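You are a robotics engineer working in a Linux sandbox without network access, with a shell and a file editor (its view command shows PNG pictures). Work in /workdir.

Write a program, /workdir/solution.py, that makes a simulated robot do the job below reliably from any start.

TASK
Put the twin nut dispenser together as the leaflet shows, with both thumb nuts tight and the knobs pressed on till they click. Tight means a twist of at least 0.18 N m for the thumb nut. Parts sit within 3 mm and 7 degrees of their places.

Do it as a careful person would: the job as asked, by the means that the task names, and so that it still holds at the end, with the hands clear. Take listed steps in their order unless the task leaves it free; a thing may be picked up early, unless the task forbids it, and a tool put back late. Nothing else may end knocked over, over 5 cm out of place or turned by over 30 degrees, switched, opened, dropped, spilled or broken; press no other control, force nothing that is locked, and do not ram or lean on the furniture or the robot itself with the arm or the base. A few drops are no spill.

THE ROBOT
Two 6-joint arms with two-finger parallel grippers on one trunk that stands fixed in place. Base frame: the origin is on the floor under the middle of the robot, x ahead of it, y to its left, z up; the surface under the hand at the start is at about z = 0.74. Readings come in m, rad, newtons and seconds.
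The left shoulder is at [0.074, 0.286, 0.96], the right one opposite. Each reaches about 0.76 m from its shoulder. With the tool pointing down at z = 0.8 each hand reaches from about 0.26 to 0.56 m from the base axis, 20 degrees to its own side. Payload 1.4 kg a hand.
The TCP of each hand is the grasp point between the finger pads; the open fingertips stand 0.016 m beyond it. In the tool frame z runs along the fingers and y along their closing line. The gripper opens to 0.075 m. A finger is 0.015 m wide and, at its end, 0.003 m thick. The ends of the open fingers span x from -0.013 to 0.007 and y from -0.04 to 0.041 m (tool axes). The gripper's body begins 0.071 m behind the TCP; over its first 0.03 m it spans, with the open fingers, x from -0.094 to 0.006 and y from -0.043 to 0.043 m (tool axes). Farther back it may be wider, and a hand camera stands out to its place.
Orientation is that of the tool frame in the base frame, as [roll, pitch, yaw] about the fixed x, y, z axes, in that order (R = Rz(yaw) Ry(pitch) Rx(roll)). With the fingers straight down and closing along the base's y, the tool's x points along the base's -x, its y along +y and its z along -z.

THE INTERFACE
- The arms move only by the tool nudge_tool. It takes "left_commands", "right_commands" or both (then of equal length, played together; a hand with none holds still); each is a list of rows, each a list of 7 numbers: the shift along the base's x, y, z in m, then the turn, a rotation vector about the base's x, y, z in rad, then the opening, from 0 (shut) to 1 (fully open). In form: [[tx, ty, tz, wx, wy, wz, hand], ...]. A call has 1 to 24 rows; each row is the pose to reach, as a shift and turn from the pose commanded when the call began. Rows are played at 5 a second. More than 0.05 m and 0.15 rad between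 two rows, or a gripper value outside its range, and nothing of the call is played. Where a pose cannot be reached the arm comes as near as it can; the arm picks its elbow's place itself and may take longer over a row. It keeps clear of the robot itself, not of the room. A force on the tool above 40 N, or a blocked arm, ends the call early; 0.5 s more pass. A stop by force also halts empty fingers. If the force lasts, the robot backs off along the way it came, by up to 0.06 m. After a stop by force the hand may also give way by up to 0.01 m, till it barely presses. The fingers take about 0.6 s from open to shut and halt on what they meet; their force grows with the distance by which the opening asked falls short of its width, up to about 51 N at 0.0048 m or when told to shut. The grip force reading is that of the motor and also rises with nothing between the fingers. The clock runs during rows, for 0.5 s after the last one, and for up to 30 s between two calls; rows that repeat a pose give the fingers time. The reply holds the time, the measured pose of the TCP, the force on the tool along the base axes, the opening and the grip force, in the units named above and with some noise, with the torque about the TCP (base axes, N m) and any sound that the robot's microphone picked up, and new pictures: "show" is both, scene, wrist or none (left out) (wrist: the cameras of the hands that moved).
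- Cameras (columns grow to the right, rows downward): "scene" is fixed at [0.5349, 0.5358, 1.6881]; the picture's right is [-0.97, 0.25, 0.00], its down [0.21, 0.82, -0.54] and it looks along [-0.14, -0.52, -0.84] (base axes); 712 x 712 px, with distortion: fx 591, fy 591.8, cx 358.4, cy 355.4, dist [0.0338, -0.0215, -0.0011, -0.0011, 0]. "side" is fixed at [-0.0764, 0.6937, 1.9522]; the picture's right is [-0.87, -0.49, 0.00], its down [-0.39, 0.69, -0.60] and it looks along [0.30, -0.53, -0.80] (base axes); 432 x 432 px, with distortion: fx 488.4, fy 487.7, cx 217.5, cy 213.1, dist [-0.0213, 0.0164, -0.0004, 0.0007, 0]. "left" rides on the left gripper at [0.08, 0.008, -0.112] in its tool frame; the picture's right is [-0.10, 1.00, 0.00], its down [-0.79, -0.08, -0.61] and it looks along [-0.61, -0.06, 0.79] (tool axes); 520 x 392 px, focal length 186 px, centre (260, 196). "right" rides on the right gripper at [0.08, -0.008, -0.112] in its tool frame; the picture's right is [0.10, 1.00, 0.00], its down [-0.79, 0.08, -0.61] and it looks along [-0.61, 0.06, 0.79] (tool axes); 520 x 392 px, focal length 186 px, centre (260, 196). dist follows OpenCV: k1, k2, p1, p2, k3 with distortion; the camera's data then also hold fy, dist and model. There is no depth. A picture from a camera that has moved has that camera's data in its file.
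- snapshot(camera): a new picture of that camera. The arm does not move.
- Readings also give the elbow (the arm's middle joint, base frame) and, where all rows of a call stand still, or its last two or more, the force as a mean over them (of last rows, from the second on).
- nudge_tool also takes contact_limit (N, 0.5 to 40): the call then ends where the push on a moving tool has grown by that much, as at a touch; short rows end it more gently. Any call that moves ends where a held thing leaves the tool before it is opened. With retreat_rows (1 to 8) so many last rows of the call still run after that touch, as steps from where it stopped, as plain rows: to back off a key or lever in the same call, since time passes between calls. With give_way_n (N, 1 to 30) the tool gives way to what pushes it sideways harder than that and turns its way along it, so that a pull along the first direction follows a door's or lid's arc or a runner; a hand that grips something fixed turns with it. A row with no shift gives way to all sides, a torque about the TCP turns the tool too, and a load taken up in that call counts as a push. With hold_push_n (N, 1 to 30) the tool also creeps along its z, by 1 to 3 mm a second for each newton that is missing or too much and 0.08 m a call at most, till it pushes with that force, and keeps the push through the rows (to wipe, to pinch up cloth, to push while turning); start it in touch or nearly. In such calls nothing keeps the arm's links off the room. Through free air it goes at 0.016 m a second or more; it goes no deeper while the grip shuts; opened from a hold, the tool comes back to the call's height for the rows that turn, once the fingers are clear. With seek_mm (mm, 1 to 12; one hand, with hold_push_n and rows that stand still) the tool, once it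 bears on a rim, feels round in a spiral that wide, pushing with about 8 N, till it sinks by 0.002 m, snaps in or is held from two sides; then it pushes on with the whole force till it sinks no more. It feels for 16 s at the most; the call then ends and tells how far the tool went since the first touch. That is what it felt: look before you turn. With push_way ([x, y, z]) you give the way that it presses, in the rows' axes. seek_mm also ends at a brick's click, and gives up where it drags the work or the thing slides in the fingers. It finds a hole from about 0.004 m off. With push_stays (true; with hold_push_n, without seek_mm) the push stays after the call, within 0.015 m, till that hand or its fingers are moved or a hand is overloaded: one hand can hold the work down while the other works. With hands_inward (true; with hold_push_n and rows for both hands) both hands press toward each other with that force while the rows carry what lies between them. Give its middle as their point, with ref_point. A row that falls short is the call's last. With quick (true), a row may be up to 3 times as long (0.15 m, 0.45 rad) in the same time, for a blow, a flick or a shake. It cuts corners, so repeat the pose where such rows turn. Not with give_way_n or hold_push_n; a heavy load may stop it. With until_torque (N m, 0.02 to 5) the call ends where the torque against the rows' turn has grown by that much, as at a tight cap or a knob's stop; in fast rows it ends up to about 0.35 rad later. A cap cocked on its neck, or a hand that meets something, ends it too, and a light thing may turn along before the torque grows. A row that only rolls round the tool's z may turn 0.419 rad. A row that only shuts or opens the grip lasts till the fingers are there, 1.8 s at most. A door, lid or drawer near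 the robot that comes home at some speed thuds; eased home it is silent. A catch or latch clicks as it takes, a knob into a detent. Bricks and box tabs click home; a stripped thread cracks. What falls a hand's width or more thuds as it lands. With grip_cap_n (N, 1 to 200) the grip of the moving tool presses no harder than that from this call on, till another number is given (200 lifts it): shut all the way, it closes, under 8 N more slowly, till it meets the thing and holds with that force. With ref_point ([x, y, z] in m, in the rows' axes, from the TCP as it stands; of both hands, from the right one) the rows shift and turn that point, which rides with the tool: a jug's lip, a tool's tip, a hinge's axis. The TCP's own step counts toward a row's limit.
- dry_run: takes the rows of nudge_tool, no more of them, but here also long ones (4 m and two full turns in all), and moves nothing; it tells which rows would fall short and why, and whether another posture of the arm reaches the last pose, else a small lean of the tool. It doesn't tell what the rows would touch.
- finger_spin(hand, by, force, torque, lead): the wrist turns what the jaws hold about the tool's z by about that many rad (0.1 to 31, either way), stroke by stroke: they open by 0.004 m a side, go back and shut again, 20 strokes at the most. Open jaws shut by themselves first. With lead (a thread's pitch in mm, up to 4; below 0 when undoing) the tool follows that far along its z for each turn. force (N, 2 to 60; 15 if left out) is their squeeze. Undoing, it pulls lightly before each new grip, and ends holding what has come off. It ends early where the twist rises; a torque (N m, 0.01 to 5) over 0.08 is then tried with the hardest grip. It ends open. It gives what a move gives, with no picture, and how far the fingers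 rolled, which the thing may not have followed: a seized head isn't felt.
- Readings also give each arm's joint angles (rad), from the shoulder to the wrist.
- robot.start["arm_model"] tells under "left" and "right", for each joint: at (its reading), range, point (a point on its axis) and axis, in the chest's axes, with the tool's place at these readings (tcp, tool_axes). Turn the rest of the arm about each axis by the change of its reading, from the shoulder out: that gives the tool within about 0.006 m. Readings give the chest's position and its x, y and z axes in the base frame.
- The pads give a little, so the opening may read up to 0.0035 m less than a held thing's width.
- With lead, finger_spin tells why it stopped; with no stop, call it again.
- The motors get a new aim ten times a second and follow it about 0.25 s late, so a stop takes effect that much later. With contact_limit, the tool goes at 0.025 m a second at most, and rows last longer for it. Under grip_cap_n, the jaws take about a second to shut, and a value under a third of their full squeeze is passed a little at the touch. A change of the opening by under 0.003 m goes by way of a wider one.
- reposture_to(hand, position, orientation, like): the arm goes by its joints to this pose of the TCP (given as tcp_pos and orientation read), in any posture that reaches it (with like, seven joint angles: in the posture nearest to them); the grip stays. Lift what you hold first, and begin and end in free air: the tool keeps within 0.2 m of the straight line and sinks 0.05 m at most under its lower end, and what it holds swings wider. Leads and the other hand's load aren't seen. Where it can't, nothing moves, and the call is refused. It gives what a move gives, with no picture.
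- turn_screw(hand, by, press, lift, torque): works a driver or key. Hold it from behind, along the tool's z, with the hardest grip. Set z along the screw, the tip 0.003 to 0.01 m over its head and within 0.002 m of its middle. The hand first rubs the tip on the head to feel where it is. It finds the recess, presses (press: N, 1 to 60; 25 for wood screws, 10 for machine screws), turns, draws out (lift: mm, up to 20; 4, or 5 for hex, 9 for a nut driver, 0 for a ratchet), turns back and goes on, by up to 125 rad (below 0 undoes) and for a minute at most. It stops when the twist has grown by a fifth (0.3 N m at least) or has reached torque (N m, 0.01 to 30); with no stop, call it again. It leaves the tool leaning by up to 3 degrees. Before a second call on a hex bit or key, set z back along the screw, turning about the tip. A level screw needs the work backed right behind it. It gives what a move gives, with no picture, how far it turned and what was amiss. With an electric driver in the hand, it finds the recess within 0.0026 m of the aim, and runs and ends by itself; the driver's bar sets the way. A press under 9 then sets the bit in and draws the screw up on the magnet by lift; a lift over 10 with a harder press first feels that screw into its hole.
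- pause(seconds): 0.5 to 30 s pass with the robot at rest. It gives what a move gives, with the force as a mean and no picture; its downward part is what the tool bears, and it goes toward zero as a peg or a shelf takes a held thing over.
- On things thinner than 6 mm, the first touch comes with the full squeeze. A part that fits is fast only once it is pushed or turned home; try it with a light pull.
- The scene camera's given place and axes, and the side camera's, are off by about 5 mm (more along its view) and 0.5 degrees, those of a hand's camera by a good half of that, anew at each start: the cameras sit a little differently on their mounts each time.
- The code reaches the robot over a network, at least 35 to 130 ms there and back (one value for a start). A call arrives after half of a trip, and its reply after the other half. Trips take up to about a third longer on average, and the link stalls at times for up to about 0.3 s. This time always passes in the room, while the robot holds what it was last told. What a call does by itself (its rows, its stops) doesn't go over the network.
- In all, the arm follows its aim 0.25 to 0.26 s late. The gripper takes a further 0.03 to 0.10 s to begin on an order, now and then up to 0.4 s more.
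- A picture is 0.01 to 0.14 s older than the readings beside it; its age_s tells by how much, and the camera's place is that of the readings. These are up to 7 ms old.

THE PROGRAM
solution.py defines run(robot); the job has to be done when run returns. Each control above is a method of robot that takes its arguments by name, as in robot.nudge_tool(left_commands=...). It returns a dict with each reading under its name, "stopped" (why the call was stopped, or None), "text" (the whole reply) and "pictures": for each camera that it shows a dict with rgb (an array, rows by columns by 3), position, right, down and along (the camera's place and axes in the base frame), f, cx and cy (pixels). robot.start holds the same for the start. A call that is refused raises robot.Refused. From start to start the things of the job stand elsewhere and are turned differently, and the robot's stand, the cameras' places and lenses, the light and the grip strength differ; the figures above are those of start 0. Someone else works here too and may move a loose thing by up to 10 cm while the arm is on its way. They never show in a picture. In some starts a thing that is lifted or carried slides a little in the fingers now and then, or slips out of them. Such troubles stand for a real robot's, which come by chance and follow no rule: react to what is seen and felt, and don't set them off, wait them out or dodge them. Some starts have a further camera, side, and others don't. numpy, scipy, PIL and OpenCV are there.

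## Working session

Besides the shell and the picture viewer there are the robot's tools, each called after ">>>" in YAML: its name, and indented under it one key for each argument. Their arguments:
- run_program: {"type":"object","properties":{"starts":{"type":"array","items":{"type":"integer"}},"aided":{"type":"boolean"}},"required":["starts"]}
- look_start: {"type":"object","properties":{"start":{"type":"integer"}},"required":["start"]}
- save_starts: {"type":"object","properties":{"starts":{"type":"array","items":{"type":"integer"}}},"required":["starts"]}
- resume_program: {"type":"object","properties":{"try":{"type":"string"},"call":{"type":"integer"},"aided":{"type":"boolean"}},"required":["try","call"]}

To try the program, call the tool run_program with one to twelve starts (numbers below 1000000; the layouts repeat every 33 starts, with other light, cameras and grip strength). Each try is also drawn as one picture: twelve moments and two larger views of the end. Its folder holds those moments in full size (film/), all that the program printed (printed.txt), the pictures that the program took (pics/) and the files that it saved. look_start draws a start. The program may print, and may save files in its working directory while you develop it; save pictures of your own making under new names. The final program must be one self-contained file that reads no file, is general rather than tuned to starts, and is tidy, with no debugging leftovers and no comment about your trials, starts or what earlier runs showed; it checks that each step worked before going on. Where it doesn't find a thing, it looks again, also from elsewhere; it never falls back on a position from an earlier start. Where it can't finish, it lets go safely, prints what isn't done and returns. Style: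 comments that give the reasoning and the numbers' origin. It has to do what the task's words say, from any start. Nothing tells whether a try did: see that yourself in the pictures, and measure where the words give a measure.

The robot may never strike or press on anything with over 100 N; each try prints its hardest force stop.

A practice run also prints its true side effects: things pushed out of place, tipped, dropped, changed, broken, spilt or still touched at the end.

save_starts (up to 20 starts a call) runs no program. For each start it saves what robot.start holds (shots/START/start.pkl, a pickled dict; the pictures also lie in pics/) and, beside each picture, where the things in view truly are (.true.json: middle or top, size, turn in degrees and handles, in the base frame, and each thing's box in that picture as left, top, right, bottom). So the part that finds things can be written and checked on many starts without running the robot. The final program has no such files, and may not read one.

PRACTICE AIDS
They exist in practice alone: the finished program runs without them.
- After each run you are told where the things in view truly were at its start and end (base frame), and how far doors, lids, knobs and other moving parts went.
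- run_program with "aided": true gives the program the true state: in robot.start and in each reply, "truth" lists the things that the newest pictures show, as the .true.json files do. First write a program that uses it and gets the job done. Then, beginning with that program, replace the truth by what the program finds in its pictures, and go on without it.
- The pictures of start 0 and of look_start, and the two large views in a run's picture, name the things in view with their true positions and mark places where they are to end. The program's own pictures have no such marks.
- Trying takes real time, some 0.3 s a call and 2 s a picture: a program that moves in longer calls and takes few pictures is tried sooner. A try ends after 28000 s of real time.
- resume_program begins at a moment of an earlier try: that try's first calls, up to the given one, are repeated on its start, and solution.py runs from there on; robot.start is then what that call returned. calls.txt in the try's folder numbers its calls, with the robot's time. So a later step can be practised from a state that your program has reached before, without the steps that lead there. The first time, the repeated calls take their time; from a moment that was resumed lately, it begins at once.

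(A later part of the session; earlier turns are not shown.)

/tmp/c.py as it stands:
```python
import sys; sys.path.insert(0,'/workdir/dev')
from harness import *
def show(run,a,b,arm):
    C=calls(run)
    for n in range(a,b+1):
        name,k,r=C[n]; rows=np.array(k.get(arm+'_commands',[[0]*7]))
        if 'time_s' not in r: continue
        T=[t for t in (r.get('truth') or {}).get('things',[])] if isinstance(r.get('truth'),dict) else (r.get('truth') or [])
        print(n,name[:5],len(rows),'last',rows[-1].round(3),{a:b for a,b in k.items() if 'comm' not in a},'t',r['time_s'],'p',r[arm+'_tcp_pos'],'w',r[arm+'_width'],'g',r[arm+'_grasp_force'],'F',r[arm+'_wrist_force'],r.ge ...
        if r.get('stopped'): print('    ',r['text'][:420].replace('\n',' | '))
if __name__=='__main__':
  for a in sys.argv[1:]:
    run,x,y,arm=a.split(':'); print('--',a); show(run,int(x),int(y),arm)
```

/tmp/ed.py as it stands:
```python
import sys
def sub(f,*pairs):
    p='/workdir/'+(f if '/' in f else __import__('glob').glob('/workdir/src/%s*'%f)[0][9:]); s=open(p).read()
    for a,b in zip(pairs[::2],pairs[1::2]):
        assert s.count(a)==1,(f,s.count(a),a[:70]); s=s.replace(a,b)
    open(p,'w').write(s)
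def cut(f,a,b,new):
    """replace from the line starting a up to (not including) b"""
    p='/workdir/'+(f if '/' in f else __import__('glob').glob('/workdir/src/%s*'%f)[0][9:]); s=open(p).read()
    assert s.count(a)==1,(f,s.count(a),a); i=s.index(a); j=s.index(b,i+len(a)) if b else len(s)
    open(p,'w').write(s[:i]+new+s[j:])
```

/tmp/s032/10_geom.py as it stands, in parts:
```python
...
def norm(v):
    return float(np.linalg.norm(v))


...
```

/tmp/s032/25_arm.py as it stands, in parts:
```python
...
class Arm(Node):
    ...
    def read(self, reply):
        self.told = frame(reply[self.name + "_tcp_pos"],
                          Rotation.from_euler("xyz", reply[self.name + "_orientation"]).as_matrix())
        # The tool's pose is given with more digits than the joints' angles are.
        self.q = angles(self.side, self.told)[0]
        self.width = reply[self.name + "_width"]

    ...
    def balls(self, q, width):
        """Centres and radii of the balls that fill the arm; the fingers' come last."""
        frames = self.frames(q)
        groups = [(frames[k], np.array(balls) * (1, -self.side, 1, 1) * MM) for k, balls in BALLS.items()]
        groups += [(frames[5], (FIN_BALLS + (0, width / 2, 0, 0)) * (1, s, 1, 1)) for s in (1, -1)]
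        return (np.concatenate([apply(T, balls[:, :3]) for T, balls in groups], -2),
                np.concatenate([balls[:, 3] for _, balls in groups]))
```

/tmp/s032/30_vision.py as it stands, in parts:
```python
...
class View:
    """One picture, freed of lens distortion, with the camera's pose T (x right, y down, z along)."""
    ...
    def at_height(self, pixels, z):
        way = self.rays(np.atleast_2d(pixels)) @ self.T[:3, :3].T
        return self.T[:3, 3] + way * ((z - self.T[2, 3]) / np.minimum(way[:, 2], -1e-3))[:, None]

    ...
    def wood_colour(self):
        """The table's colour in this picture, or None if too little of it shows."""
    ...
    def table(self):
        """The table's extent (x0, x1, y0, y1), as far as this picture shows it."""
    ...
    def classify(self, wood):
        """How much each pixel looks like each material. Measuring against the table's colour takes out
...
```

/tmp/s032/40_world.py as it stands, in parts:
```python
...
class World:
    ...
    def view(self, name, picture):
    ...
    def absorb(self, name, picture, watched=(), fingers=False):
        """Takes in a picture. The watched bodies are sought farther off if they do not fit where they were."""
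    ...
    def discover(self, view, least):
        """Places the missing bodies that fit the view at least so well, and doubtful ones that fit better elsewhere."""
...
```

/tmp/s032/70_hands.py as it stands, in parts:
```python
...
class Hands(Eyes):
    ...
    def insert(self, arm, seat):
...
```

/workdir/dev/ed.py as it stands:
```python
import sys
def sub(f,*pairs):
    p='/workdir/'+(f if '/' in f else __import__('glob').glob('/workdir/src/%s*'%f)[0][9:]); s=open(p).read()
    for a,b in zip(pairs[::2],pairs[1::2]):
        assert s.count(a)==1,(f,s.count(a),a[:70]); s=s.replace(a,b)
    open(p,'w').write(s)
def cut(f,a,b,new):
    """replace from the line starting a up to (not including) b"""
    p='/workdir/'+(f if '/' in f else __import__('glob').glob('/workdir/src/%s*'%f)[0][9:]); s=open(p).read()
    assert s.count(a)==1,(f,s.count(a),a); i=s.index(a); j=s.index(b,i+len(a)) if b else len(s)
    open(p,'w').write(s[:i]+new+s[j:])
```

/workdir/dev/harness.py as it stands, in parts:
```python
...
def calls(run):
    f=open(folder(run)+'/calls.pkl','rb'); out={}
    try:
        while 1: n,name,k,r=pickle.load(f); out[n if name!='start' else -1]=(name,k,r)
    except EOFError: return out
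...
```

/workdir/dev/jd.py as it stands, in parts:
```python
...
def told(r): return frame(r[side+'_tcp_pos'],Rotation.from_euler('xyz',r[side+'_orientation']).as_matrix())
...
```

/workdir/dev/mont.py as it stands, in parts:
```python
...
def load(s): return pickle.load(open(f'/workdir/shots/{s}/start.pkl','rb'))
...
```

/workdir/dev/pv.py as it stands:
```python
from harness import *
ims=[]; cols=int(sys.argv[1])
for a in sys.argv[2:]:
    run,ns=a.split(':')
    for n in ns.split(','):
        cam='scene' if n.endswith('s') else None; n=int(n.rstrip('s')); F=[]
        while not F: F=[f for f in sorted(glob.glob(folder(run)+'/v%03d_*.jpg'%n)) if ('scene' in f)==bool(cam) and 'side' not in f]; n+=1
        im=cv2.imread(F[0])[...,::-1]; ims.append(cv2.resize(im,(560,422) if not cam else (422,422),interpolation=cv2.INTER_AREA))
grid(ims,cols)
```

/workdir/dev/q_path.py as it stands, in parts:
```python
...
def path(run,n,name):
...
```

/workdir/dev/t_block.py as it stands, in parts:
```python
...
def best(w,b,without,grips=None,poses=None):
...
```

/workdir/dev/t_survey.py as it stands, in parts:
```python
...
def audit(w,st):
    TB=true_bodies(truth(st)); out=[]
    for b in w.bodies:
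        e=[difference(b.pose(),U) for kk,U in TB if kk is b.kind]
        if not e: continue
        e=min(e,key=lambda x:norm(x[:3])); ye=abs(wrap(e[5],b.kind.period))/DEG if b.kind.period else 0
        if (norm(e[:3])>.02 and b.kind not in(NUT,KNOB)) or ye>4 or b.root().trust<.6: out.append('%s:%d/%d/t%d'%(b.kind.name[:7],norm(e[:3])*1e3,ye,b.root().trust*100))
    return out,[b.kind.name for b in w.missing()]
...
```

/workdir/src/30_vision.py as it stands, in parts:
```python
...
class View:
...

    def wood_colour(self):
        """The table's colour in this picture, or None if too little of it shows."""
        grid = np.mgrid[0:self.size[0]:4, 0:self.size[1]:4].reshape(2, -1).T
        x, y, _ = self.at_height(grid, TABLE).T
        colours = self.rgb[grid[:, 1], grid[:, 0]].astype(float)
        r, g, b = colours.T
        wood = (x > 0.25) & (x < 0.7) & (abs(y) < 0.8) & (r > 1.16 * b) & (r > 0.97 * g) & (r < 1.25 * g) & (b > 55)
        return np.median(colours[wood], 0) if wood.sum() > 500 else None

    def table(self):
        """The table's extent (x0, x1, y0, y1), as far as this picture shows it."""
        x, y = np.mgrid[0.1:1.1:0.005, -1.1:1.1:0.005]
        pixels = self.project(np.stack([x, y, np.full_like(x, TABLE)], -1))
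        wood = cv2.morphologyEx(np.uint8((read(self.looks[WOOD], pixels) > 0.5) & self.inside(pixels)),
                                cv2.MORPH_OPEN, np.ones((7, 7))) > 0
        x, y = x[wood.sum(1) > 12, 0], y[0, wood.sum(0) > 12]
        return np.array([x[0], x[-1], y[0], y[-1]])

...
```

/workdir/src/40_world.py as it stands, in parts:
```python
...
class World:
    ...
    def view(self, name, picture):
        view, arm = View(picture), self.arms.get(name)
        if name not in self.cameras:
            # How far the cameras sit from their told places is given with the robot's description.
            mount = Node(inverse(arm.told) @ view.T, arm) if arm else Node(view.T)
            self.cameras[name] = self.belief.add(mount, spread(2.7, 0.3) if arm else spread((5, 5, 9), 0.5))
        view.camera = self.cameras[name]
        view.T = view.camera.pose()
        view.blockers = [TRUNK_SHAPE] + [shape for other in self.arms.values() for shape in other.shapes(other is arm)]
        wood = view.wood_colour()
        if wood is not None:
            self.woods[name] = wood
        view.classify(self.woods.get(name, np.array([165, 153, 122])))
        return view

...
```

```bash
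cd /workdir && cat > /tmp/w1.py <<'E'
import sys; sys.path.insert(0,'/workdir/dev')
from harness import *
rows=[]
for st in sorted(map(int,os.listdir('/workdir/shots'))):
    S=load(st)
    for c,p in S['pictures'].items():
        v=View(p); grid_=np.mgrid[0:v.size[0]:4,0:v.size[1]:4].reshape(2,-1).T
        x,y,_=v.at_height(grid_,TABLE).T; col=v.rgb[grid_[:,1],grid_[:,0]].astype(float)
        z=(x>.25)&(x<.7)&(abs(y)<.8)&(col[:,2]>55)
        L=np.log(col[z]+8); a,b=L[:,0]-L[:,1],L[:,2]-L[:,1]
        H,ea,eb=np.histogram2d(a,b,bins=[np.arange(-.5,.4,.02),np.arange(-.7,.5,.02)]); H=cv2.GaussianBlur(H,(0,0),1.2)
        pk=[(H[i,j]/z.sum()*100,ea[i]+.01,eb[j]+.01) for i,j in zip(*np.nonzero((H==cv2.dilate(H,np.ones((5,5))))&(H>.12*H.max())))]
        pk.sort(key=lambda t:-t[0]); w=v.wood_colour()
        rows.append((st,c,pk,w))
        if w is None or abs(np.log((w[2]+8)/(w[1]+8))-pk[0][2])>.03 or len(pk)>2: print(st,c,z.sum(),w,[np.round(q,2).tolist() for q in pk[:3]])
W=np.array([min(pk,key=lambda t:t[2]-t[1])[1:] for _,_,pk,_ in rows]); print(W.mean(0),W.std(0),W.min(0),W.max(0)); d=W[:,0]-W[:,1]; print('r-b',np.percentile(d,[0,1,5,50,95,100]))
E
python3 /tmp/w1.py | cut -c1-170
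```

```text
1 left 4269 [154. 143. 112.] [[4.17, 0.07, -0.23], [1.3, -0.17, 0.09], [1.01, -0.11, 0.03]]
2 left 4935 [193. 174. 139.] [[3.83, 0.09, -0.21], [1.82, -0.13, 0.09], [1.31, -0.05, 0.03]]
5 left 3759 [132. 126. 104.] [[3.88, 0.03, -0.17], [1.0, -0.21, 0.15], [0.96, -0.13, 0.09]]
7 scene 9393 [161. 146. 112.] [[3.99, 0.09, -0.23], [1.34, -0.01, -0.03], [0.63, -0.15, 0.09]]
7 left 4052 [125. 116.  92.] [[3.26, 0.07, -0.21], [1.3, -0.09, 0.05], [0.66, -0.17, 0.09]]
8 left 4327 [161. 141. 104.] [[2.98, -0.11, 0.03], [2.45, 0.13, -0.29]]
9 scene 10053 [144. 139. 120.] [[4.94, 0.01, -0.09], [0.74, -0.09, 0.09]]
10 left 4138 [158. 142. 104.] [[4.13, 0.11, -0.29], [1.71, -0.13, 0.03], [1.21, -0.05, -0.03]]
10 side 3438 [155. 144. 110.] [[3.54, 0.07, -0.23], [1.91, -0.07, 0.01], [1.02, -0.17, 0.07]]
12 left 3547 [145. 136. 112.] [[3.24, 0.05, -0.17], [1.75, -0.17, 0.13], [1.31, -0.11, 0.07]]
13 left 3221 [161. 147. 117.] [[4.94, 0.09, -0.21], [1.19, -0.07, 0.03], [0.79, -0.15, 0.07]]
14 side 2853 [149. 137. 107.] [[4.25, 0.07, -0.23], [1.21, -0.07, 0.03], [1.1, -0.13, 0.07]]
15 side 3513 [137. 126.  99.] [[3.11, 0.07, -0.23], [1.77, -0.09, 0.03], [1.68, -0.15, 0.07]]
16 left 4537 [152. 141. 105.] [[2.97, 0.07, -0.27], [2.13, -0.15, 0.05], [0.95, -0.05, -0.01]]
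18 left 3506 [130. 117.  91.] [[3.51, 0.09, -0.23], [1.39, -0.07, 0.05], [1.1, -0.15, 0.09]]
21 side 3610 [125. 119.  93.] [[3.98, 0.05, -0.23], [1.2, -0.11, 0.03], [0.85, -0.19, 0.07]]
22 scene 11023 [153. 149. 126.] [[4.62, 0.01, -0.15], [0.7, -0.19, 0.15], [0.7, -0.11, 0.09]]
22 side 3093 [148. 139. 110.] [[2.44, 0.05, -0.23], [2.04, -0.17, 0.07], [1.94, -0.09, 0.03]]
23 left 4608 [165. 157. 123.] [[3.45, 0.05, -0.21], [1.51, -0.11, 0.05], [1.44, -0.19, 0.11]]
25 scene 11064 [196. 184. 144.] [[4.57, 0.07, -0.23], [0.65, -0.05, -0.05], [0.57, -0.17, 0.07]]
26 side 3112 [186. 168. 137.] [[3.76, 0.09, -0.19], [1.54, -0.05, 0.05], [1.09, -0.13, 0.09]]
27 left 3689 [114. 110.  90.] [[4.05, 0.03, -0.17], [0.9, -0.13, 0.09], [0.78, -0.21, 0.13]]
30 left 4398 [180. 168. 141.] [[2.94, 0.07, -0.17], [2.23, -0.17, 0.13], [1.7, -0.09, 0.09]]
31 side 3160 [164. 152. 119.] [[4.15, 0.07, -0.23], [1.32, -0.07, 0.01], [0.64, -0.17, 0.07]]
173 scene 11193 None [[4.38, -0.23, -0.09], [0.94, -0.49, 0.23], [0.85, -0.39, 0.17]]
173 left 4436 [185. 173. 134.] [[2.59, -0.17, 0.05], [2.35, 0.07, -0.23]]
1000 left 4234 [157. 147. 117.] [[3.79, 0.07, -0.21], [1.73, -0.17, 0.11], [1.26, -0.09, 0.05]]
1000 side 2878 [144. 133. 106.] [[2.94, 0.07, -0.19], [1.85, -0.07, 0.05], [1.54, -0.17, 0.11]]
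1004 side 3182 [154. 143. 111.] [[3.65, 0.07, -0.23], [2.07, -0.07, 0.01], [0.92, -0.17, 0.07]]
1007 scene 8043 [185. 159. 120.] [[4.85, 0.15, -0.27], [0.91, -0.07, 0.01], [0.59, 0.01, -0.05]]
1007 side 4124 [175. 165. 127.] [[3.87, 0.05, -0.25], [1.4, -0.09, -0.01], [0.59, -0.17, 0.07]]
1008 side 3014 [175. 155. 116.] [[3.49, 0.11, -0.27], [1.81, -0.03, -0.01], [0.89, -0.13, 0.03]]
1009 side 2388 [136. 125.  99.] [[4.61, 0.07, -0.21], [0.7, -0.03, -0.03], [0.66, -0.07, 0.05]]
1011 left 4514 [167. 156. 130.] [[3.76, 0.07, -0.17], [1.74, -0.17, 0.13], [1.45, -0.09, 0.09]]
1011 side 2867 [166. 163. 135.] [[3.86, 0.01, -0.17], [1.98, -0.13, 0.07], [1.11, -0.23, 0.11]]
1012 scene 8318 [153. 137. 105.] [[2.85, 0.11, -0.25], [2.0, -0.05, 0.01], [1.99, -0.15, 0.07]]
1012 side 3722 [126. 115.  89.] [[5.07, 0.09, -0.23], [1.2, -0.07, 0.03], [0.93, -0.15, 0.09]]
1013 side 2721 [144. 133. 106.] [[3.82, 0.07, -0.19], [1.39, -0.07, 0.05], [0.73, -0.15, 0.09]]
1015 side 3979 [152. 141. 111.] [[4.77, 0.07, -0.21], [0.7, -0.15, 0.07], [0.57, -0.03, -0.05]]
1017 left 4408 [222. 200. 160.] [[3.5, 0.09, -0.21], [1.26, -0.05, 0.05], [0.93, -0.13, 0.09]]
1018 right 3554 None [[5.37, -0.05, -0.15]]
1018 side 3853 None [[3.84, -0.05, -0.15], [1.11, -0.21, 0.09], [0.8, -0.05, -0.01]]
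[ 0.068 -0.217] [0.038 0.038] [-0.23 -0.31] [ 0.17 -0.09]
r-b [-0.14  0.1   0.18  0.29  0.4   0.46]
```

```bash
cd /workdir && cat > /tmp/e3.py <<'E'
import sys; sys.path.insert(0,'/workdir/dev')
from ed import *
cut('30','    def wood_colour(self):','    def table(self)','''    def wood_colour(self, before):
        """The table's colour in this picture, which is much like the one before. A camera's cast can be as strong as
        the wood's own tint, so at first it is the yellowest of the common colours where the table has to be."""
        grid = np.mgrid[0:self.size[0]:4, 0:self.size[1]:4].reshape(2, -1).T
        x, y, _ = self.at_height(grid, TABLE).T
        colours = self.rgb[grid[:, 1], grid[:, 0]].astype(float)
        colours = colours[(x > 0.25) & (x < 0.7) & (abs(y) < 0.8) & (colours[:, 2] > 45)]
        tints = np.log(colours[:, :1] + 8) - np.log(colours[:, 1:] + 8)
        if before is None:
            counts = KDTree(tints[::5]).query_ball_point(tints[::5], 0.04, return_length=True)
            before = colours[::5][np.argmax(tints[::5, 1] + 9 * (counts > 0.4 * counts.max()))]
        red, yellow = (tints - np.log((before[0] + 8) / (before[1:] + 8))).T
        wood = (abs(red) < 0.12) & (yellow > -0.14) & (yellow < 0.3)
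        return np.median(colours[wood], 0) if wood.sum() > 500 else before

''')
sub('40','''        wood = view.wood_colour()
        if wood is not None:
            self.woods[name] = wood
        view.classify(self.woods.get(name, np.array([165, 153, 122])))
''','''        self.woods[name] = view.wood_colour(self.woods.get(name))
        view.classify(self.woods[name])
''')
E
python3 /tmp/e3.py; cat > dev/t_first.py <<'E'
from t_survey import *
for st in sys.argv[1:]:
    st=int(st); S=load(st); w=World(S); t0=time.time()
    for c in 'scene','side':
        if c in S['pictures']: v,seen=w.absorb(c,S['pictures'][c]); w.discover(v,.55)
    for c in 'left','right': v,seen=w.absorb(c,S['pictures'][c],fingers=True)
    W=[np.log((x[0]+8)/(x[2]+8)) for x in w.woods.values()]
    print(st,' '.join('%.2f'%x for x in W),w.table[0].round(2),*audit(w,st),flush=True)
E
cd dev; (python3 t_first.py 173 1018 9 $(seq 1000 1007) > /tmp/o1.txt 2>&1 & python3 t_first.py $(seq 1008 1017) 8 > /tmp/o2.txt 2>&1; wait; cat /tmp/o1.txt /tmp/o2.txt | cut -c1-200)
```

```text
173 -0.14 0.32 0.31 0.36 0.2 [] []
1018 0.19 0.11 0.31 0.10 0.26 [] []
9 0.09 0.18 0.20 0.22 0.21 ['paddle :5/179/t89'] ['thumb nut']
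1000 0.21 0.29 0.28 0.30 0.26 [] ['ticket rack', 'thumb nut']
1001 0.42 0.45 0.38 0.33 0.25 [] ['ticket rack']
1002 0.34 0.34 0.31 0.39 0.31 [] []
1003 0.23 0.28 0.30 0.24 0.25 [] ['ticket rack']
1004 0.30 0.31 0.34 0.31 0.25 ['cup:116/0/t31'] ['knob']
1005 0.33 0.25 0.30 0.22 0.3 [] []
1006 0.34 0.30 0.33 0.31 0.26 [] []
1007 0.41 0.31 0.32 0.33 0.31 [] ['ticket rack', 'cup']
1008 0.34 0.39 0.35 0.37 0.16 [] []
1009 0.35 0.30 0.30 0.34 0.26 [] []
1010 0.31 0.25 0.41 0.37 0.22 ['hopper:324/2/t62', 'cup:349/0/t72', 'thumb n:771/0/t56', 'green t:9/0/t54', 'red tic:9/0/t54'] []
1011 0.23 0.20 0.24 0.23 0.26 ['bridge :102/0/t61'] ['cup', 'cup']
1012 0.35 0.32 0.29 0.34 0.31 [] []
1013 0.28 0.29 0.24 0.23 0.18 [] ['stand', 'leaflet', 'bridge plate', 'red lid', 'green lid', 'housing', 'housing', 'paddle wheel', 'paddle wheel', 'hopper', 'hopper', 'ticket rack', 'cup', 'cup', 'kn
1014 0.29 0.26 0.25 0.22 0.26 [] ['ticket rack', 'cup']
1015 0.27 0.30 0.28 0.29 0.26 [] []
1016 0.29 0.23 0.22 0.27 0.26 [] []
1017 0.37 0.29 0.31 0.35 0.21 [] ['bridge plate']
8 0.41 0.36 0.43 0.43 0.31 ['cup:169/0/t40'] ['paddle wheel', 'ticket rack']
```

```bash
cd /workdir && sed -n '/STOP 76/,/TROUBLE 122/p' runs/037_start183/log.txt | cut -c1-170 | head -40; cat > /tmp/t.py <<'E'
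import sys; sys.path.insert(0,'/workdir/dev')
from harness import *
for a in sys.argv[1:]:
    run,x,y=a.split(':'); C=calls(run)
    for n in range(int(x),int(y)+1):
        name,k,r=C[n]
        ex=[l for l in r['text'].split('\n') if 'reach' in l or 'stopped' in l]
        s='left' if 'left_commands' in k else 'right'
        if ex: print(run,n,len(k.get(s+'_commands',[])),np.delete(r.get(s+'_joint angles'),2),ex[0][:260])
E
python3 /tmp/t.py 037_183:77:135 037_172:255:295 037_195:380:395
```

```text
  STOP 76 stopped in row 5 (right hand): the held thing left the tool; the commanded pose is now the measured one
  TROUBLE 77 stopped in row 5 (right hand): the held thing left the tool; the commanded pose is now the measured one
    85 regain
== thumb nut call 85 t 206.5 cpu 50
  inspect [0.208 -0.008 0.748] 0.55
  pick thumb nut right tilt 42 w 24.6 at [0.202 0.176 0.748] trust 0.99
    91 look nut 0.92  e-t(abs) [3.2 3.9 0.0]
    94 steer 2 from 7.1 [-3.1 -2.0 -3.0 -0.0 0.3 -0.2]
  TROUBLE 96 the arm fell short
    103 regain
== thumb nut call 103 t 249.8 cpu 56
  pick thumb nut right tilt 42 w 24.6 at [0.202 0.176 0.748] trust 0.95
    105 look nut 0.98  e-t(abs) [3.2 3.8 0.0]
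  TROUBLE 108 the arm fell short
    115 regain
== thumb nut call 115 t 279.8 cpu 58
  pick thumb nut right tilt 42 w 24.6 at [0.202 0.176 0.748] trust 0.96
    117 look nut 0.90  e-t(abs) [3.2 3.8 0.1]
    120 steer 2 from 7.6 [-0.5 -0.7 -1.2 0.1 0.3 0.5]
  TROUBLE 122 the arm fell short
037_183 95 2 [ 1.122  1.265  0.702  1.37   0.864 -1.85 ] right hand out of reach, approached as far as the arm can: row 2 (row 2: the arm would meet the robot's body; short by 0.007 m and 0.0 rad)
037_183 107 2 [ 1.119  1.25   0.737  1.342  0.859 -1.848] right hand out of reach, approached as far as the arm can: row 2 (row 2: the arm would meet the robot's body; short by 0.008 m and 0.017 rad)
037_183 121 2 [ 1.121  1.255  0.726  1.361  0.862 -1.852] right hand out of reach, approached as far as the arm can: row 2 (row 2: the arm would meet the robot's body; short by 0.011 m and 0.017 rad)
037_183 134 2 [ 1.119  1.26   0.714  1.358  0.862 -1.857] right hand out of reach, approached as far as the arm can: row 2 (row 2: the arm would meet the robot's body; short by 0.008 m and 0.0 rad)
037_172 266 2 [ 1.075  1.011  1.203  1.18   0.808 -1.972] left hand out of reach, approached as far as the arm can: row 2 (row 2: the arm would meet the robot's body; short by 0.005 m and 0.0 rad)
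037_172 279 2 [ 1.07   1.03   1.192  1.159  0.805 -1.979] left hand out of reach, approached as far as the arm can: row 1 (row 1: the arm would meet the robot's body; short by 0.004 m and 0.017 rad)
037_172 291 2 [ 1.073  1.025  1.185  1.162  0.803 -1.974] left hand out of reach, approached as far as the arm can: row 1 (row 1: the arm would meet the robot's body; short by 0.011 m and 0.017 rad)
037_195 385 9 [0.152 1.037 0.831 1.271 1.419 1.941] stopped in row 9 (right hand): the arm was blocked (hand on something outside); the commanded pose is now the measured one
037_195 387 15 [-0.412  0.175  1.388  1.529  1.587  0.482] right hand out of reach, approached as far as the arm can: row 12 (row 12: joint 4 at its end (1 is at the shoulder); short by 0.012 m and 0.035 rad)
```

```bash
cd /workdir && cat > /tmp/tr.py <<'E'
import sys; sys.path.insert(0,'/workdir/dev')
from harness import *
def gaps(arm,q,w):
    c,r=arm.balls(q,w); out=[]
    for box in TRUNK.reshape(-1,3,2)*MM:
        out.append(np.linalg.norm(np.maximum(abs(c-box.mean(1))-np.diff(box)[:,0]/2,0),axis=1)-r)
    out=np.array(out); b,k=np.unravel_index(out.argmin(),out.shape); return out[b,k]*1e3,b,k,c[k]
R=[]
for d in sorted(glob.glob('/workdir/runs/03[37]_*')+glob.glob('/workdir/runs/02[4-9]_*')):
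    run=d.split('/')[-1].replace('start','')
    if not os.path.exists(d+'/calls.pkl'): continue
    C=calls(run); A={n:Arm(n,C[-1][2]) for n in('left','right')}; best=(999,)
    for n,(name,k,r) in C.items():
        for a in A.values():
            if a.name+'_commands' in k:
                a.read(r); g=gaps(a,a.q,a.width); bad="robot's body" in r['text']
                if bad: print('BAD',run,n,a.name,'%.0f'%g[0],*g[1:],a.told[:3,3])
                elif g[0]<best[0]: best=(round(g[0]),n,*g[1:],a.told[:3,3])
    if best[0]<30: print('ok',run,*best)
E
python3 /tmp/tr.py | cut -c1-130
```

```text
ok 024_0 -6 11 0 18 [ 0.177 -0.369  0.867] [ 0.269 -0.448  0.786]
ok 024_1 17 379 0 18 [0.201 0.287 0.865] [0.339 0.317 0.826]
ok 024_24 1 13 0 18 [0.185 0.272 0.866] [0.299 0.228 0.786]
ok 024_9 1 336 0 5 [0.193 0.022 0.899] [0.369 0.083 0.884]
ok 026_13 20 337 0 4 [0.221 0.028 0.895] [0.42  0.138 0.879]
BAD 026_20 36 left -5 0 18 [0.177 0.181 0.869] [0.285 0.139 0.78 ]
ok 026_20 -4 393 0 17 [0.161 0.221 0.899] [0.325 0.229 0.876]
BAD 026_23 40 right -6 0 18 [ 0.176 -0.065  0.87 ] [ 0.276 -0.051  0.764]
BAD 026_23 45 right -8 0 18 [ 0.174 -0.068  0.869] [ 0.273 -0.057  0.762]
ok 026_23 -3 50 0 18 [ 0.18  -0.074  0.867] [ 0.281 -0.067  0.761]
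ok 026_24 0 27 0 18 [0.184 0.273 0.866] [0.298 0.229 0.786]
ok 026_5 0 415 0 4 [ 0.2   -0.027  0.89 ] [0.405 0.054 0.884]
ok 026_7 9 65 0 18 [ 0.191 -0.304  0.873] [ 0.28  -0.301  0.757]
ok 027_17 27 427 0 4 [ 0.208 -0.051  0.92 ] [0.379 0.118 0.886]
ok 027_18 20 12 0 18 [0.159 0.29  0.903] [0.231 0.326 0.781]
ok 027_19 16 350 0 18 [0.2   0.121 0.85 ] [0.276 0.033 0.763]
ok 027_20 2 38 0 18 [0.186 0.178 0.861] [0.283 0.14  0.759]
ok 027_23 25 12 0 18 [ 0.206 -0.277  0.878] [ 0.317 -0.266  0.784]
ok 027_29 9 11 0 18 [0.178 0.362 0.888] [0.24  0.283 0.783]
ok 027_3 19 269 0 4 [0.212 0.013 0.907] [ 0.416 -0.069  0.874]
ok 027_30 28 519 0 4 [0.217 0.013 0.914] [ 0.419 -0.068  0.861]
BAD 027_7 437 left 12 0 45 [ 0.185 -0.088  0.869] [ 0.198 -0.131  0.772]
ok 027_7 11 455 0 45 [ 0.185 -0.088  0.864] [ 0.197 -0.133  0.768]
ok 033_143 6 425 0 4 [0.206 0.012 0.892] [0.409 0.089 0.877]
ok 033_148 19 531 0 18 [ 0.203 -0.174  0.849] [ 0.335 -0.166  0.788]
ok 033_150 20 12 0 18 [0.171 0.271 0.902] [0.233 0.323 0.781]
ok 033_155 17 291 0 4 [0.198 0.107 0.916] [ 0.4   -0.004  0.863]
ok 033_157 14 80 0 18 [0.198 0.312 0.843] [0.32  0.311 0.763]
ok 033_159 17 24 0 18 [ 0.197 -0.246  0.878] [ 0.294 -0.335  0.815]
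ok 033_160 12 61 0 18 [ 0.196 -0.036  0.858] [ 0.306 -0.057  0.765]
ok 033_163 12 46 0 18 [ 0.196 -0.041  0.862] [ 0.314 -0.012  0.781]
ok 037_170 16 315 0 4 [ 0.202 -0.041  0.912] [0.405 0.055 0.888]
BAD 037_172 266 left 9 0 51 [ 0.178 -0.093  0.824] [ 0.193 -0.125  0.782]
BAD 037_172 279 left 11 0 45 [ 0.183 -0.086  0.872] [ 0.197 -0.129  0.776]
BAD 037_172 291 left 12 0 45 [ 0.182 -0.088  0.876] [ 0.196 -0.131  0.779]
BAD 037_172 303 left 13 0 51 [ 0.182 -0.098  0.822] [ 0.196 -0.131  0.78 ]
BAD 037_172 315 left 11 0 45 [ 0.182 -0.087  0.874] [ 0.194 -0.129  0.777]
BAD 037_172 327 left 12 0 45 [ 0.182 -0.087  0.876] [ 0.196 -0.131  0.78 ]
BAD 037_172 339 left 11 0 45 [ 0.181 -0.086  0.874] [ 0.194 -0.129  0.778]
BAD 037_172 351 left 10 0 45 [ 0.181 -0.088  0.873] [ 0.194 -0.131  0.777]
ok 037_172 5 121 0 18 [ 0.127 -0.457  0.871] [ 0.214 -0.421  0.76 ]
BAD 037_183 95 right 12 0 21 [0.184 0.14  0.873] [0.203 0.173 0.774]
BAD 037_183 107 right 13 0 21 [0.185 0.139 0.872] [0.205 0.173 0.774]
BAD 037_183 121 right 12 0 21 [0.184 0.138 0.872] [0.203 0.171 0.774]
BAD 037_183 134 right 14 0 21 [0.186 0.14  0.872] [0.205 0.174 0.774]
BAD 037_183 146 right 13 0 21 [0.185 0.14  0.873] [0.205 0.174 0.776]
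BAD 037_183 160 right 13 0 21 [0.185 0.14  0.874] [0.204 0.172 0.776]
BAD 037_183 173 right 13 0 21 [0.185 0.139 0.872] [0.204 0.173 0.774]
BAD 037_183 186 right 13 0 21 [0.185 0.138 0.873] [0.203 0.17  0.774]
BAD 037_183 199 right 12 0 21 [0.186 0.139 0.869] [0.205 0.172 0.77 ]
ok 037_183 13 74 0 21 [ 0.188 -0.048  0.86 ] [ 0.205 -0.017  0.76 ]
ok 037_184 15 425 0 18 [0.199 0.148 0.844] [0.278 0.056 0.762]
ok 037_185 15 313 0 13 [0.2   0.125 0.866] [0.317 0.136 0.888]
ok 037_194 19 40 0 18 [0.203 0.363 0.843] [0.322 0.353 0.759]
ok 037_195 29 27 0 18 [ 0.208 -0.455  0.853] [ 0.33  -0.38   0.875]
ok 037_197 19 333 0 4 [0.228 0.046 0.877] [0.438 0.014 0.865]
```

```bash
cd /workdir && sed -n '/== thumb nut call 1[6-9]/,/TROUBLE 332/p' runs/037_start195/log.txt | grep -v steer | cut -c1-230 | head -70
```

```text
(no output)
```

```bash
cd /workdir && head -32 runs/037_start184/log.txt | grep -v steer | cut -c1-200; grep -n -i "hopper" runs/037_start184/log.txt | cut -c1-160 | head -30
```

```text
  inspect [0.525 0.272 0.797] 0.55
survey stan:99 leaf:92 plat:94 lid:94 lid:98 hous:95 hous:97 whee:91 whee:93 hopp:82 hopp:83 rack:83 cup:95 cup:94 knob:95 knob:96 nut:99 nut:99 table [ 0.25   0.855 -1.1    0.97 ]
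== cup call 9 t 42.4 cpu 23
  rake red lid [0.693 0.670 0.754]
  pick hopper left tilt 66 w 55.3 at [0.542 -0.145 0.794] trust 0.84
    10 look hopper 0.74  e-t(abs) [3.0 5.8 0.2]
    14 look hopper 0.70  e-t [-0.5 0.3 1.8] tilt 3
    width 56.3 in hand [2.7 -0.6 -2.1 2.4 0.4 1.3]
  draw [-0.049 -0.049 0.000]
    16 look hopper 0.63 lid 0.79  e-t [0.7 -2.6 0.3] tilt 2
  put down [0.556 0.495 0.740]
    26 look hopper 0.61  e-t [0.5 -3.4 0.5] tilt 1
    29 look hopper 0.71  e-t(abs) [-0.1 3.3 0.1]
  raked True
== cup call 29 t 90.6 cpu 32
  inspect [0.653 0.631 0.754] 0.55
  rake knob [0.721 0.041 0.749]
  pick hopper left tilt 66 w 55.3 at [0.346 0.584 0.794] trust 0.84
    31 look hopper 0.65  e-t(abs) [1.4 2.7 0.0]
    36 look hopper 0.45  e-t [-4.7 3.9 -11.1] tilt 1
    width 55.0 in hand [10.6 2.6 8.9 -0.3 0.4 0.3]
  draw [-0.068 0.018 0.000]
    38 look hopper 0.31 knob 0.91  e-t [-0.2 21.5 -26.7] tilt 2
  put down [0.466 -0.015 0.740]
    49 look hopper 0.38  
    52 look hopper 0.04  
5:  pick hopper left tilt 66 w 55.3 at [0.542 -0.145 0.794] trust 0.84
6:    10 look hopper 0.74  e-t(abs) [3.0 5.8 0.2]
7:    14 look hopper 0.70  e-t [-0.5 0.3 1.8] tilt 3
10:    16 look hopper 0.63 lid 0.79  e-t [0.7 -2.6 0.3] tilt 2
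14:    26 look hopper 0.61  e-t [0.5 -3.4 0.5] tilt 1
15:    29 look hopper 0.71  e-t(abs) [-0.1 3.3 0.1]
20:  pick hopper left tilt 66 w 55.3 at [0.346 0.584 0.794] trust 0.84
21:    31 look hopper 0.65  e-t(abs) [1.4 2.7 0.0]
23:    36 look hopper 0.45  e-t [-4.7 3.9 -11.1] tilt 1
26:    38 look hopper 0.31 knob 0.91  e-t [-0.2 21.5 -26.7] tilt 2
31:    49 look hopper 0.38  
32:    52 look hopper 0.04  
38:  pick hopper left tilt 60 w 55.3 at [0.560 0.498 0.794] trust 0.75
39:    57 look hopper 0.64  e-t(abs) [0.6 3.4 0.1]
41:    62 look hopper 0.66  e-t [-0.6 0.4 0.4] tilt 2
44:    63 look hopper 0.66 knob 0.35  e-t [-0.7 1.3 -0.3] tilt 1
49:    73 look hopper 0.70  e-t [1.1 0.3 -0.0] tilt 1
50:    76 look hopper 0.71  e-t(abs) [0.9 2.3 0.1]
284:== hopper call 463 t 1020.3 cpu 130
285:  pick hopper left tilt 30 w 2.5 at [0.468 -0.017 0.794] trust 0.56
286:    467 look hopper 0.82  e-t(abs) [-0.5 1.8 0.1]
287:    471 look hopper 0.77  e-t [1.6 0.8 0.2] tilt 1
289:    473 look hopper 0.65 stand -1.00 off [2.2 -5.2 16.0 -1.3 -0.4 -0.2] e-t [-0.6 1.1 -1.0] tilt 1
291:    477 look hopper 0.65 stand -1.00 off [0.2 -1.3 9.1 -0.6 0.0 -0.3] e-t [0.5 2.0 0.1] tilt 0
295:    484 look hopper 0.65 stand -1.00 off [-1.7 0.7 -0.1 0.4 0.0 0.2] e-t [0.4 1.8 -0.1] tilt 1
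298:    486 look hopper 0.74 off [-0.7 -0.4 0.5 -0.5 -0.6 -0.4] e-t [0.7 0.5 0.5] tilt 0
299:== hopper call 486 t 1073.0 cpu 136
300:  TROUBLE 486 no grip takes the hopper to its place
301:== hopper call 486 t 1073.0 cpu 137
302:  TROUBLE 486 no grip takes the hopper to its place
```

```bash
cd /workdir && sed -n '33,52p' runs/037_start184/log.txt | grep -v steer | cut -c1-200; echo; grep -n "==" runs/037_start195/log.txt | cut -c1-60 | head -12 | paste - - -; sed -n '/== thumb nut call 2[0-2]/,/TROUBLE 332/p' runs/037_start195/log.txt | grep -v steer | cut -c1-200 | head -60; cd dev; python3 pv.py 3 037_184:31,36,38,49,52,53
```

```text
  raked True
== cup call 52 t 145.1 cpu 41
  inspect [0.466 -0.014 0.794] 0.55
  inspect [0.390 -0.113 0.768] 0.55
  rake knob [0.722 0.044 0.749]
  pick hopper left tilt 60 w 55.3 at [0.560 0.498 0.794] trust 0.75
    57 look hopper 0.64  e-t(abs) [0.6 3.4 0.1]
    62 look hopper 0.66  e-t [-0.6 0.4 0.4] tilt 2
    width 55.0 in hand [-0.5 1.3 0.9 -0.9 -0.1 -0.0]
  draw [-0.069 -0.009 0.000]
    63 look hopper 0.66 knob 0.35  e-t [-0.7 1.3 -0.3] tilt 1
  put down [0.466 -0.015 0.740]
    73 look hopper 0.70  e-t [1.1 0.3 -0.0] tilt 1
    76 look hopper 0.71  e-t(abs) [0.9 2.3 0.1]
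  raked True
== cup call 76 t 204.8 cpu 54

3:== cup call 9 t 35.5 cpu 19	16:== cup call 30 t 90.1 cpu 29	32:== cup call 45 t 125.0 cpu 36
48:== bridge plate call 62 t 161.1 cpu 42	62:== thumb nut call 77 t 185.3 cpu 47	78:== screw call 94 t 213.7 cpu 52
84:== thumb nut call 202 t 438.1 cpu 54	101:== screw call 226 t 478.3 cpu 58	106:== thumb nut call 237 t 500.5 cpu 59
112:== thumb nut call 246 t 528.4 cpu 68	119:== thumb nut call 265 t 603.6 cpu 99	129:== thumb nut call 294 t 673.2 cpu 112
== thumb nut call 202 t 438.1 cpu 54
  pick thumb nut right tilt 48 w 24.6 at [0.733 -0.410 0.748] trust 0.98
    204 look nut 0.92  
    212 look nut 0.95  
    width 25.0 in hand [2.0 0.3 1.3 0.0 0.9 -0.1]
    213 look nut 0.94 stand 0.83 off [0.3 0.2 21.9 -0.7 -0.5 -0.2] 
    216 look nut 0.83 stand 0.71 off [-1.5 1.7 8.2 -0.6 0.7 -0.4] 
    220 RUB from [-0.5 1.9 4.8 -0.9 0.1 0.1] rounds 3 True [3.0 -2.0 -0.5 -2.1 -0.2 -0.3]
    223 enter True [3.0 -2.0 -0.5 -2.1 -0.2 -0.3]
    224 look nut 0.94 stand 0.83 off [0.6 0.1 0.4 0.5 0.3 -0.3] 
    sink True [0.6 0.1 0.4 0.5 0.3 -0.3] 
    leave
    226 look nut 0.96 off [0.8 0.2 -0.4 0.4 0.5 -0.4] 
== screw call 226 t 478.3 cpu 58
  sweep right 42 135.0
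    227 look nut 0.96  
  TROUBLE 235 the fingers missed the thumb nut
    twists 0.01 |
== thumb nut call 237 t 500.5 cpu 59
  inspect [0.558 -0.133 0.748] 0.55
  inspect [0.678 0.249 0.748] 0.55
  pick thumb nut left tilt 48 w 24.6 at [0.678 0.249 0.748] trust 0.58
    246 look nut 0.00  
  TROUBLE 246 something has been moved
== thumb nut call 246 t 528.4 cpu 68
  inspect [0.678 0.249 0.748] 0.55
  inspect [0.678 0.249 0.748] 0.42
  inspect [0.507 0.042 0.753] 0.55
  pick thumb nut right tilt 30 w 24.6 at [0.507 0.042 0.753] trust 0.39
    265 look nut 0.00  
  TROUBLE 265 something has been moved
== thumb nut call 265 t 603.6 cpu 99
  inspect [0.505 0.047 0.753] 0.55
  inspect [0.564 0.115 0.748] 0.55
  pick thumb nut left tilt 48 w 24.6 at [0.564 0.116 0.748] trust 0.62
    277 look nut 0.75  
  STOP 285 stopped in row 1 (left hand): the force on the tool passed its limit at 40 N (the readings are from after the stop); the commanded pose is now the measured one
  TROUBLE 286 stopped in row 1 (left hand): the force on the tool passed its limit at 40 N (the readings are from after the stop); the commanded pose is now the measured one
    294 regain
== thumb nut call 294 t 673.2 cpu 112
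  pick thumb nut left tilt 48 w 24.6 at [0.565 0.115 0.748] trust 0.64
    295 look nut 0.69  
  STOP 301 stopped in row 1 (left hand): the force on the tool passed its limit at 40 N (the readings are from after the stop); the commanded pose is now the measured one
  TROUBLE 302 stopped in row 1 (left hand): the force on the tool passed its limit at 40 N (the readings are from after the stop); the commanded pose is now the measured one
    310 regain
== thumb nut call 310 t 702.1 cpu 115
  pick thumb nut left tilt 48 w 24.6 at [0.565 0.115 0.748] trust 0.65
    311 look nut 0.76  
  STOP 317 stopped in row 1 (left hand): the held thing left the tool; the commanded pose is now the measured one
  TROUBLE 318 stopped in row 1 (left hand): the held thing left the tool; the commanded pose is now the measured one
    326 regain
== thumb nut call 326 t 731.0 cpu 119
  pick thumb nut left tilt 54 w 24.6 at [0.565 0.115 0.748] trust 0.66
    327 look nut -1.00  
  STOP 331 stopped in row 1 (left hand): the held thing left the tool; the commanded pose is now the measured one
  TROUBLE 332 stopped in row 1 (left hand): the held thing left the tool; the commanded pose is now the measured one
```

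View /workdir/v/a.png

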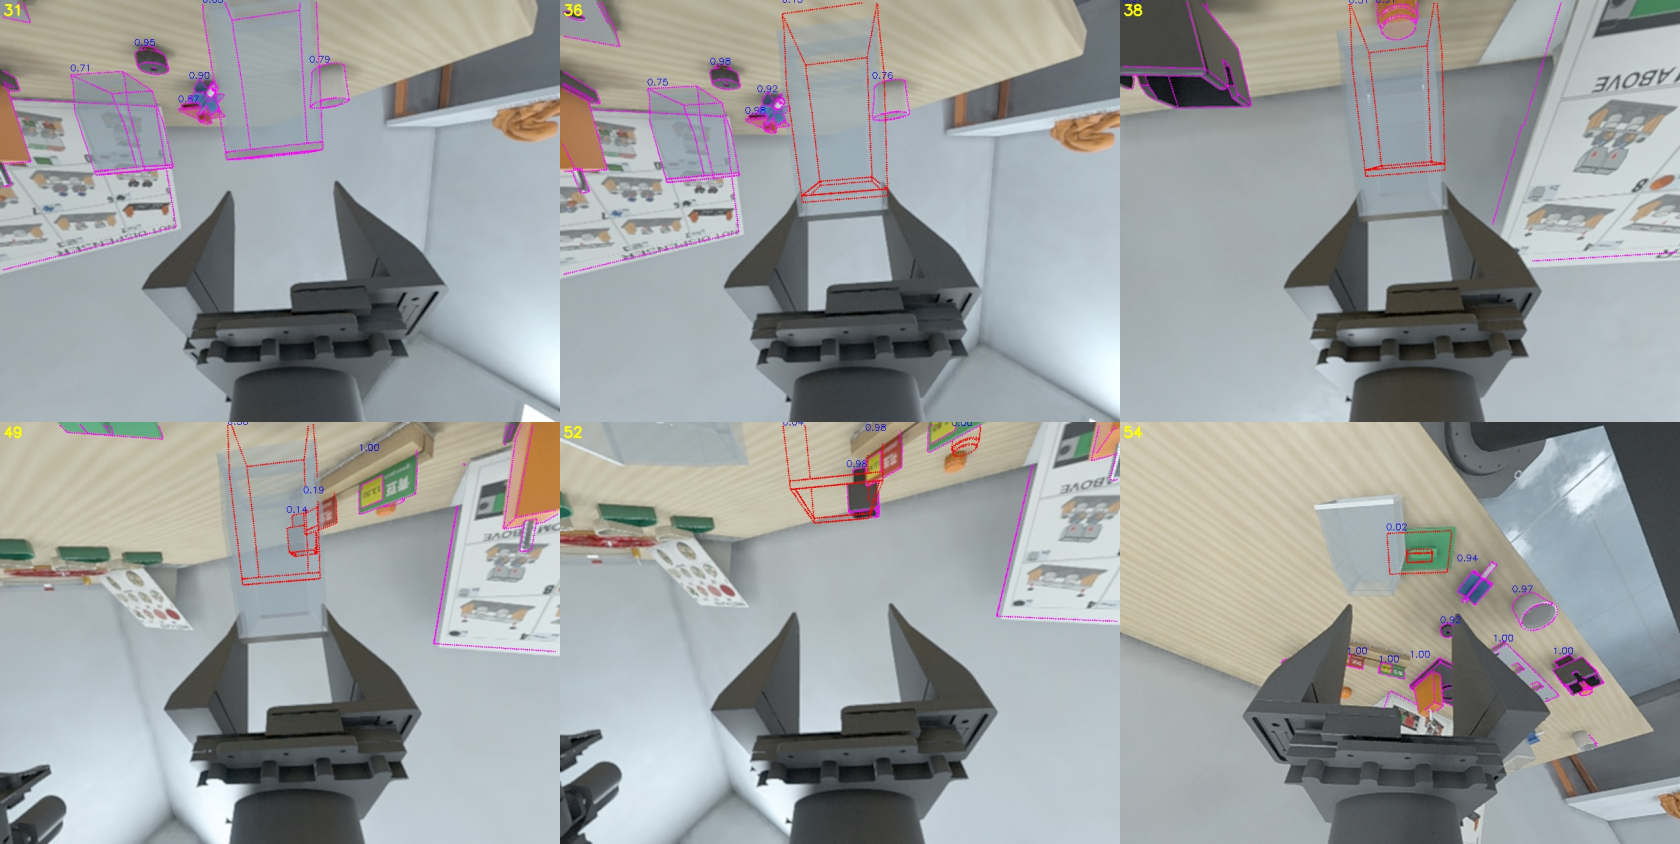

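```bash
cd /workdir && python3 /tmp/c.py 037_195:228:237:right | cut -c1-220; cd dev; python3 pv.py 3 037_195:226,226s,227,239,241s,277
```

```text
-- 037_195:228:237:right
228 nudge 2 last [ 0.001  0.004 -0.01   0.012 -0.037  0.009  0.595] {'show': 'none'} t 484.2 p [0.5607, -0.1366, 0.884] w 0.0445 g 0.2 F [0.8, -0.1, 1.0] None
229 nudge 1 last [-0.008 -0.003 -0.013 -0.027  0.067 -0.011  0.595] {'show': 'none'} t 484.9 p [0.5556, -0.1364, 0.8732] w 0.0445 g 0.1 F [-5.7, -1.0, -1.8] None
230 nudge 2 last [ 0.01   0.002  0.008  0.035 -0.076 -0.011  0.595] {'show': 'none'} t 485.9 p [0.5579, -0.1372, 0.8583] w 0.0445 g 0.0 F [4.6, 1.0, -0.4] None
231 nudge 1 last [0. 0. 0. 0. 0. 0. 0.] {'show': 'none', 'grip_cap_n': 30} t 487.6 p [0.5581, -0.1356, 0.8589] w 0.0235 g 30.5 F [2.2, 0.4, 0.5] None
232 nudge 13 last [-0.008  0.009 -0.013  0.001 -0.007 -2.35   0.   ] {'show': 'none', 'quick': True} t 490.8 p [0.5582, -0.126, 0.8684] w 0.0235 g 30.7 F [-4.5, -2.6, -0.5] None
233 nudge 15 last [ 0.004 -0.01  -0.003  0.034  0.042  2.365  0.595] {'show': 'none', 'quick': True} t 494.6 p [0.5607, -0.137, 0.8627] w 0.0445 g 0.0 F [-5.2, -0.9, -0.2] None
234 nudge 1 last [-0.002 -0.     0.006 -0.05  -0.013 -0.     0.595] {'show': 'none'} t 495.3 p [0.5572, -0.1366, 0.8616] w 0.0445 g 0.2 F [-1.0, 0.3, -0.2] None
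235 nudge 1 last [0. 0. 0. 0. 0. 0. 0.] {'show': 'none', 'grip_cap_n': 30} t 498.0 p [0.5554, -0.1382, 0.8608] w 0.0053 g 31.3 F [0.7, 0.3, -0.1] None
236 nudge 2 last [ 0.002 -0.001  0.002  0.014 -0.005 -0.009  0.284] {'show': 'none'} t 499.1 p [0.5557, -0.1387, 0.8609] w 0.0213 g 0.1 F [-1.8, -0.1, -0.8] None
237 nudge 4 last [-0.004 -0.03   0.052  0.018 -0.026  0.005  0.284] {'show': 'none'} t 500.5 p [0.5542, -0.1687, 0.8972] w 0.0213 g 0.1 F [0.3, 1.0, -2.1] None
```

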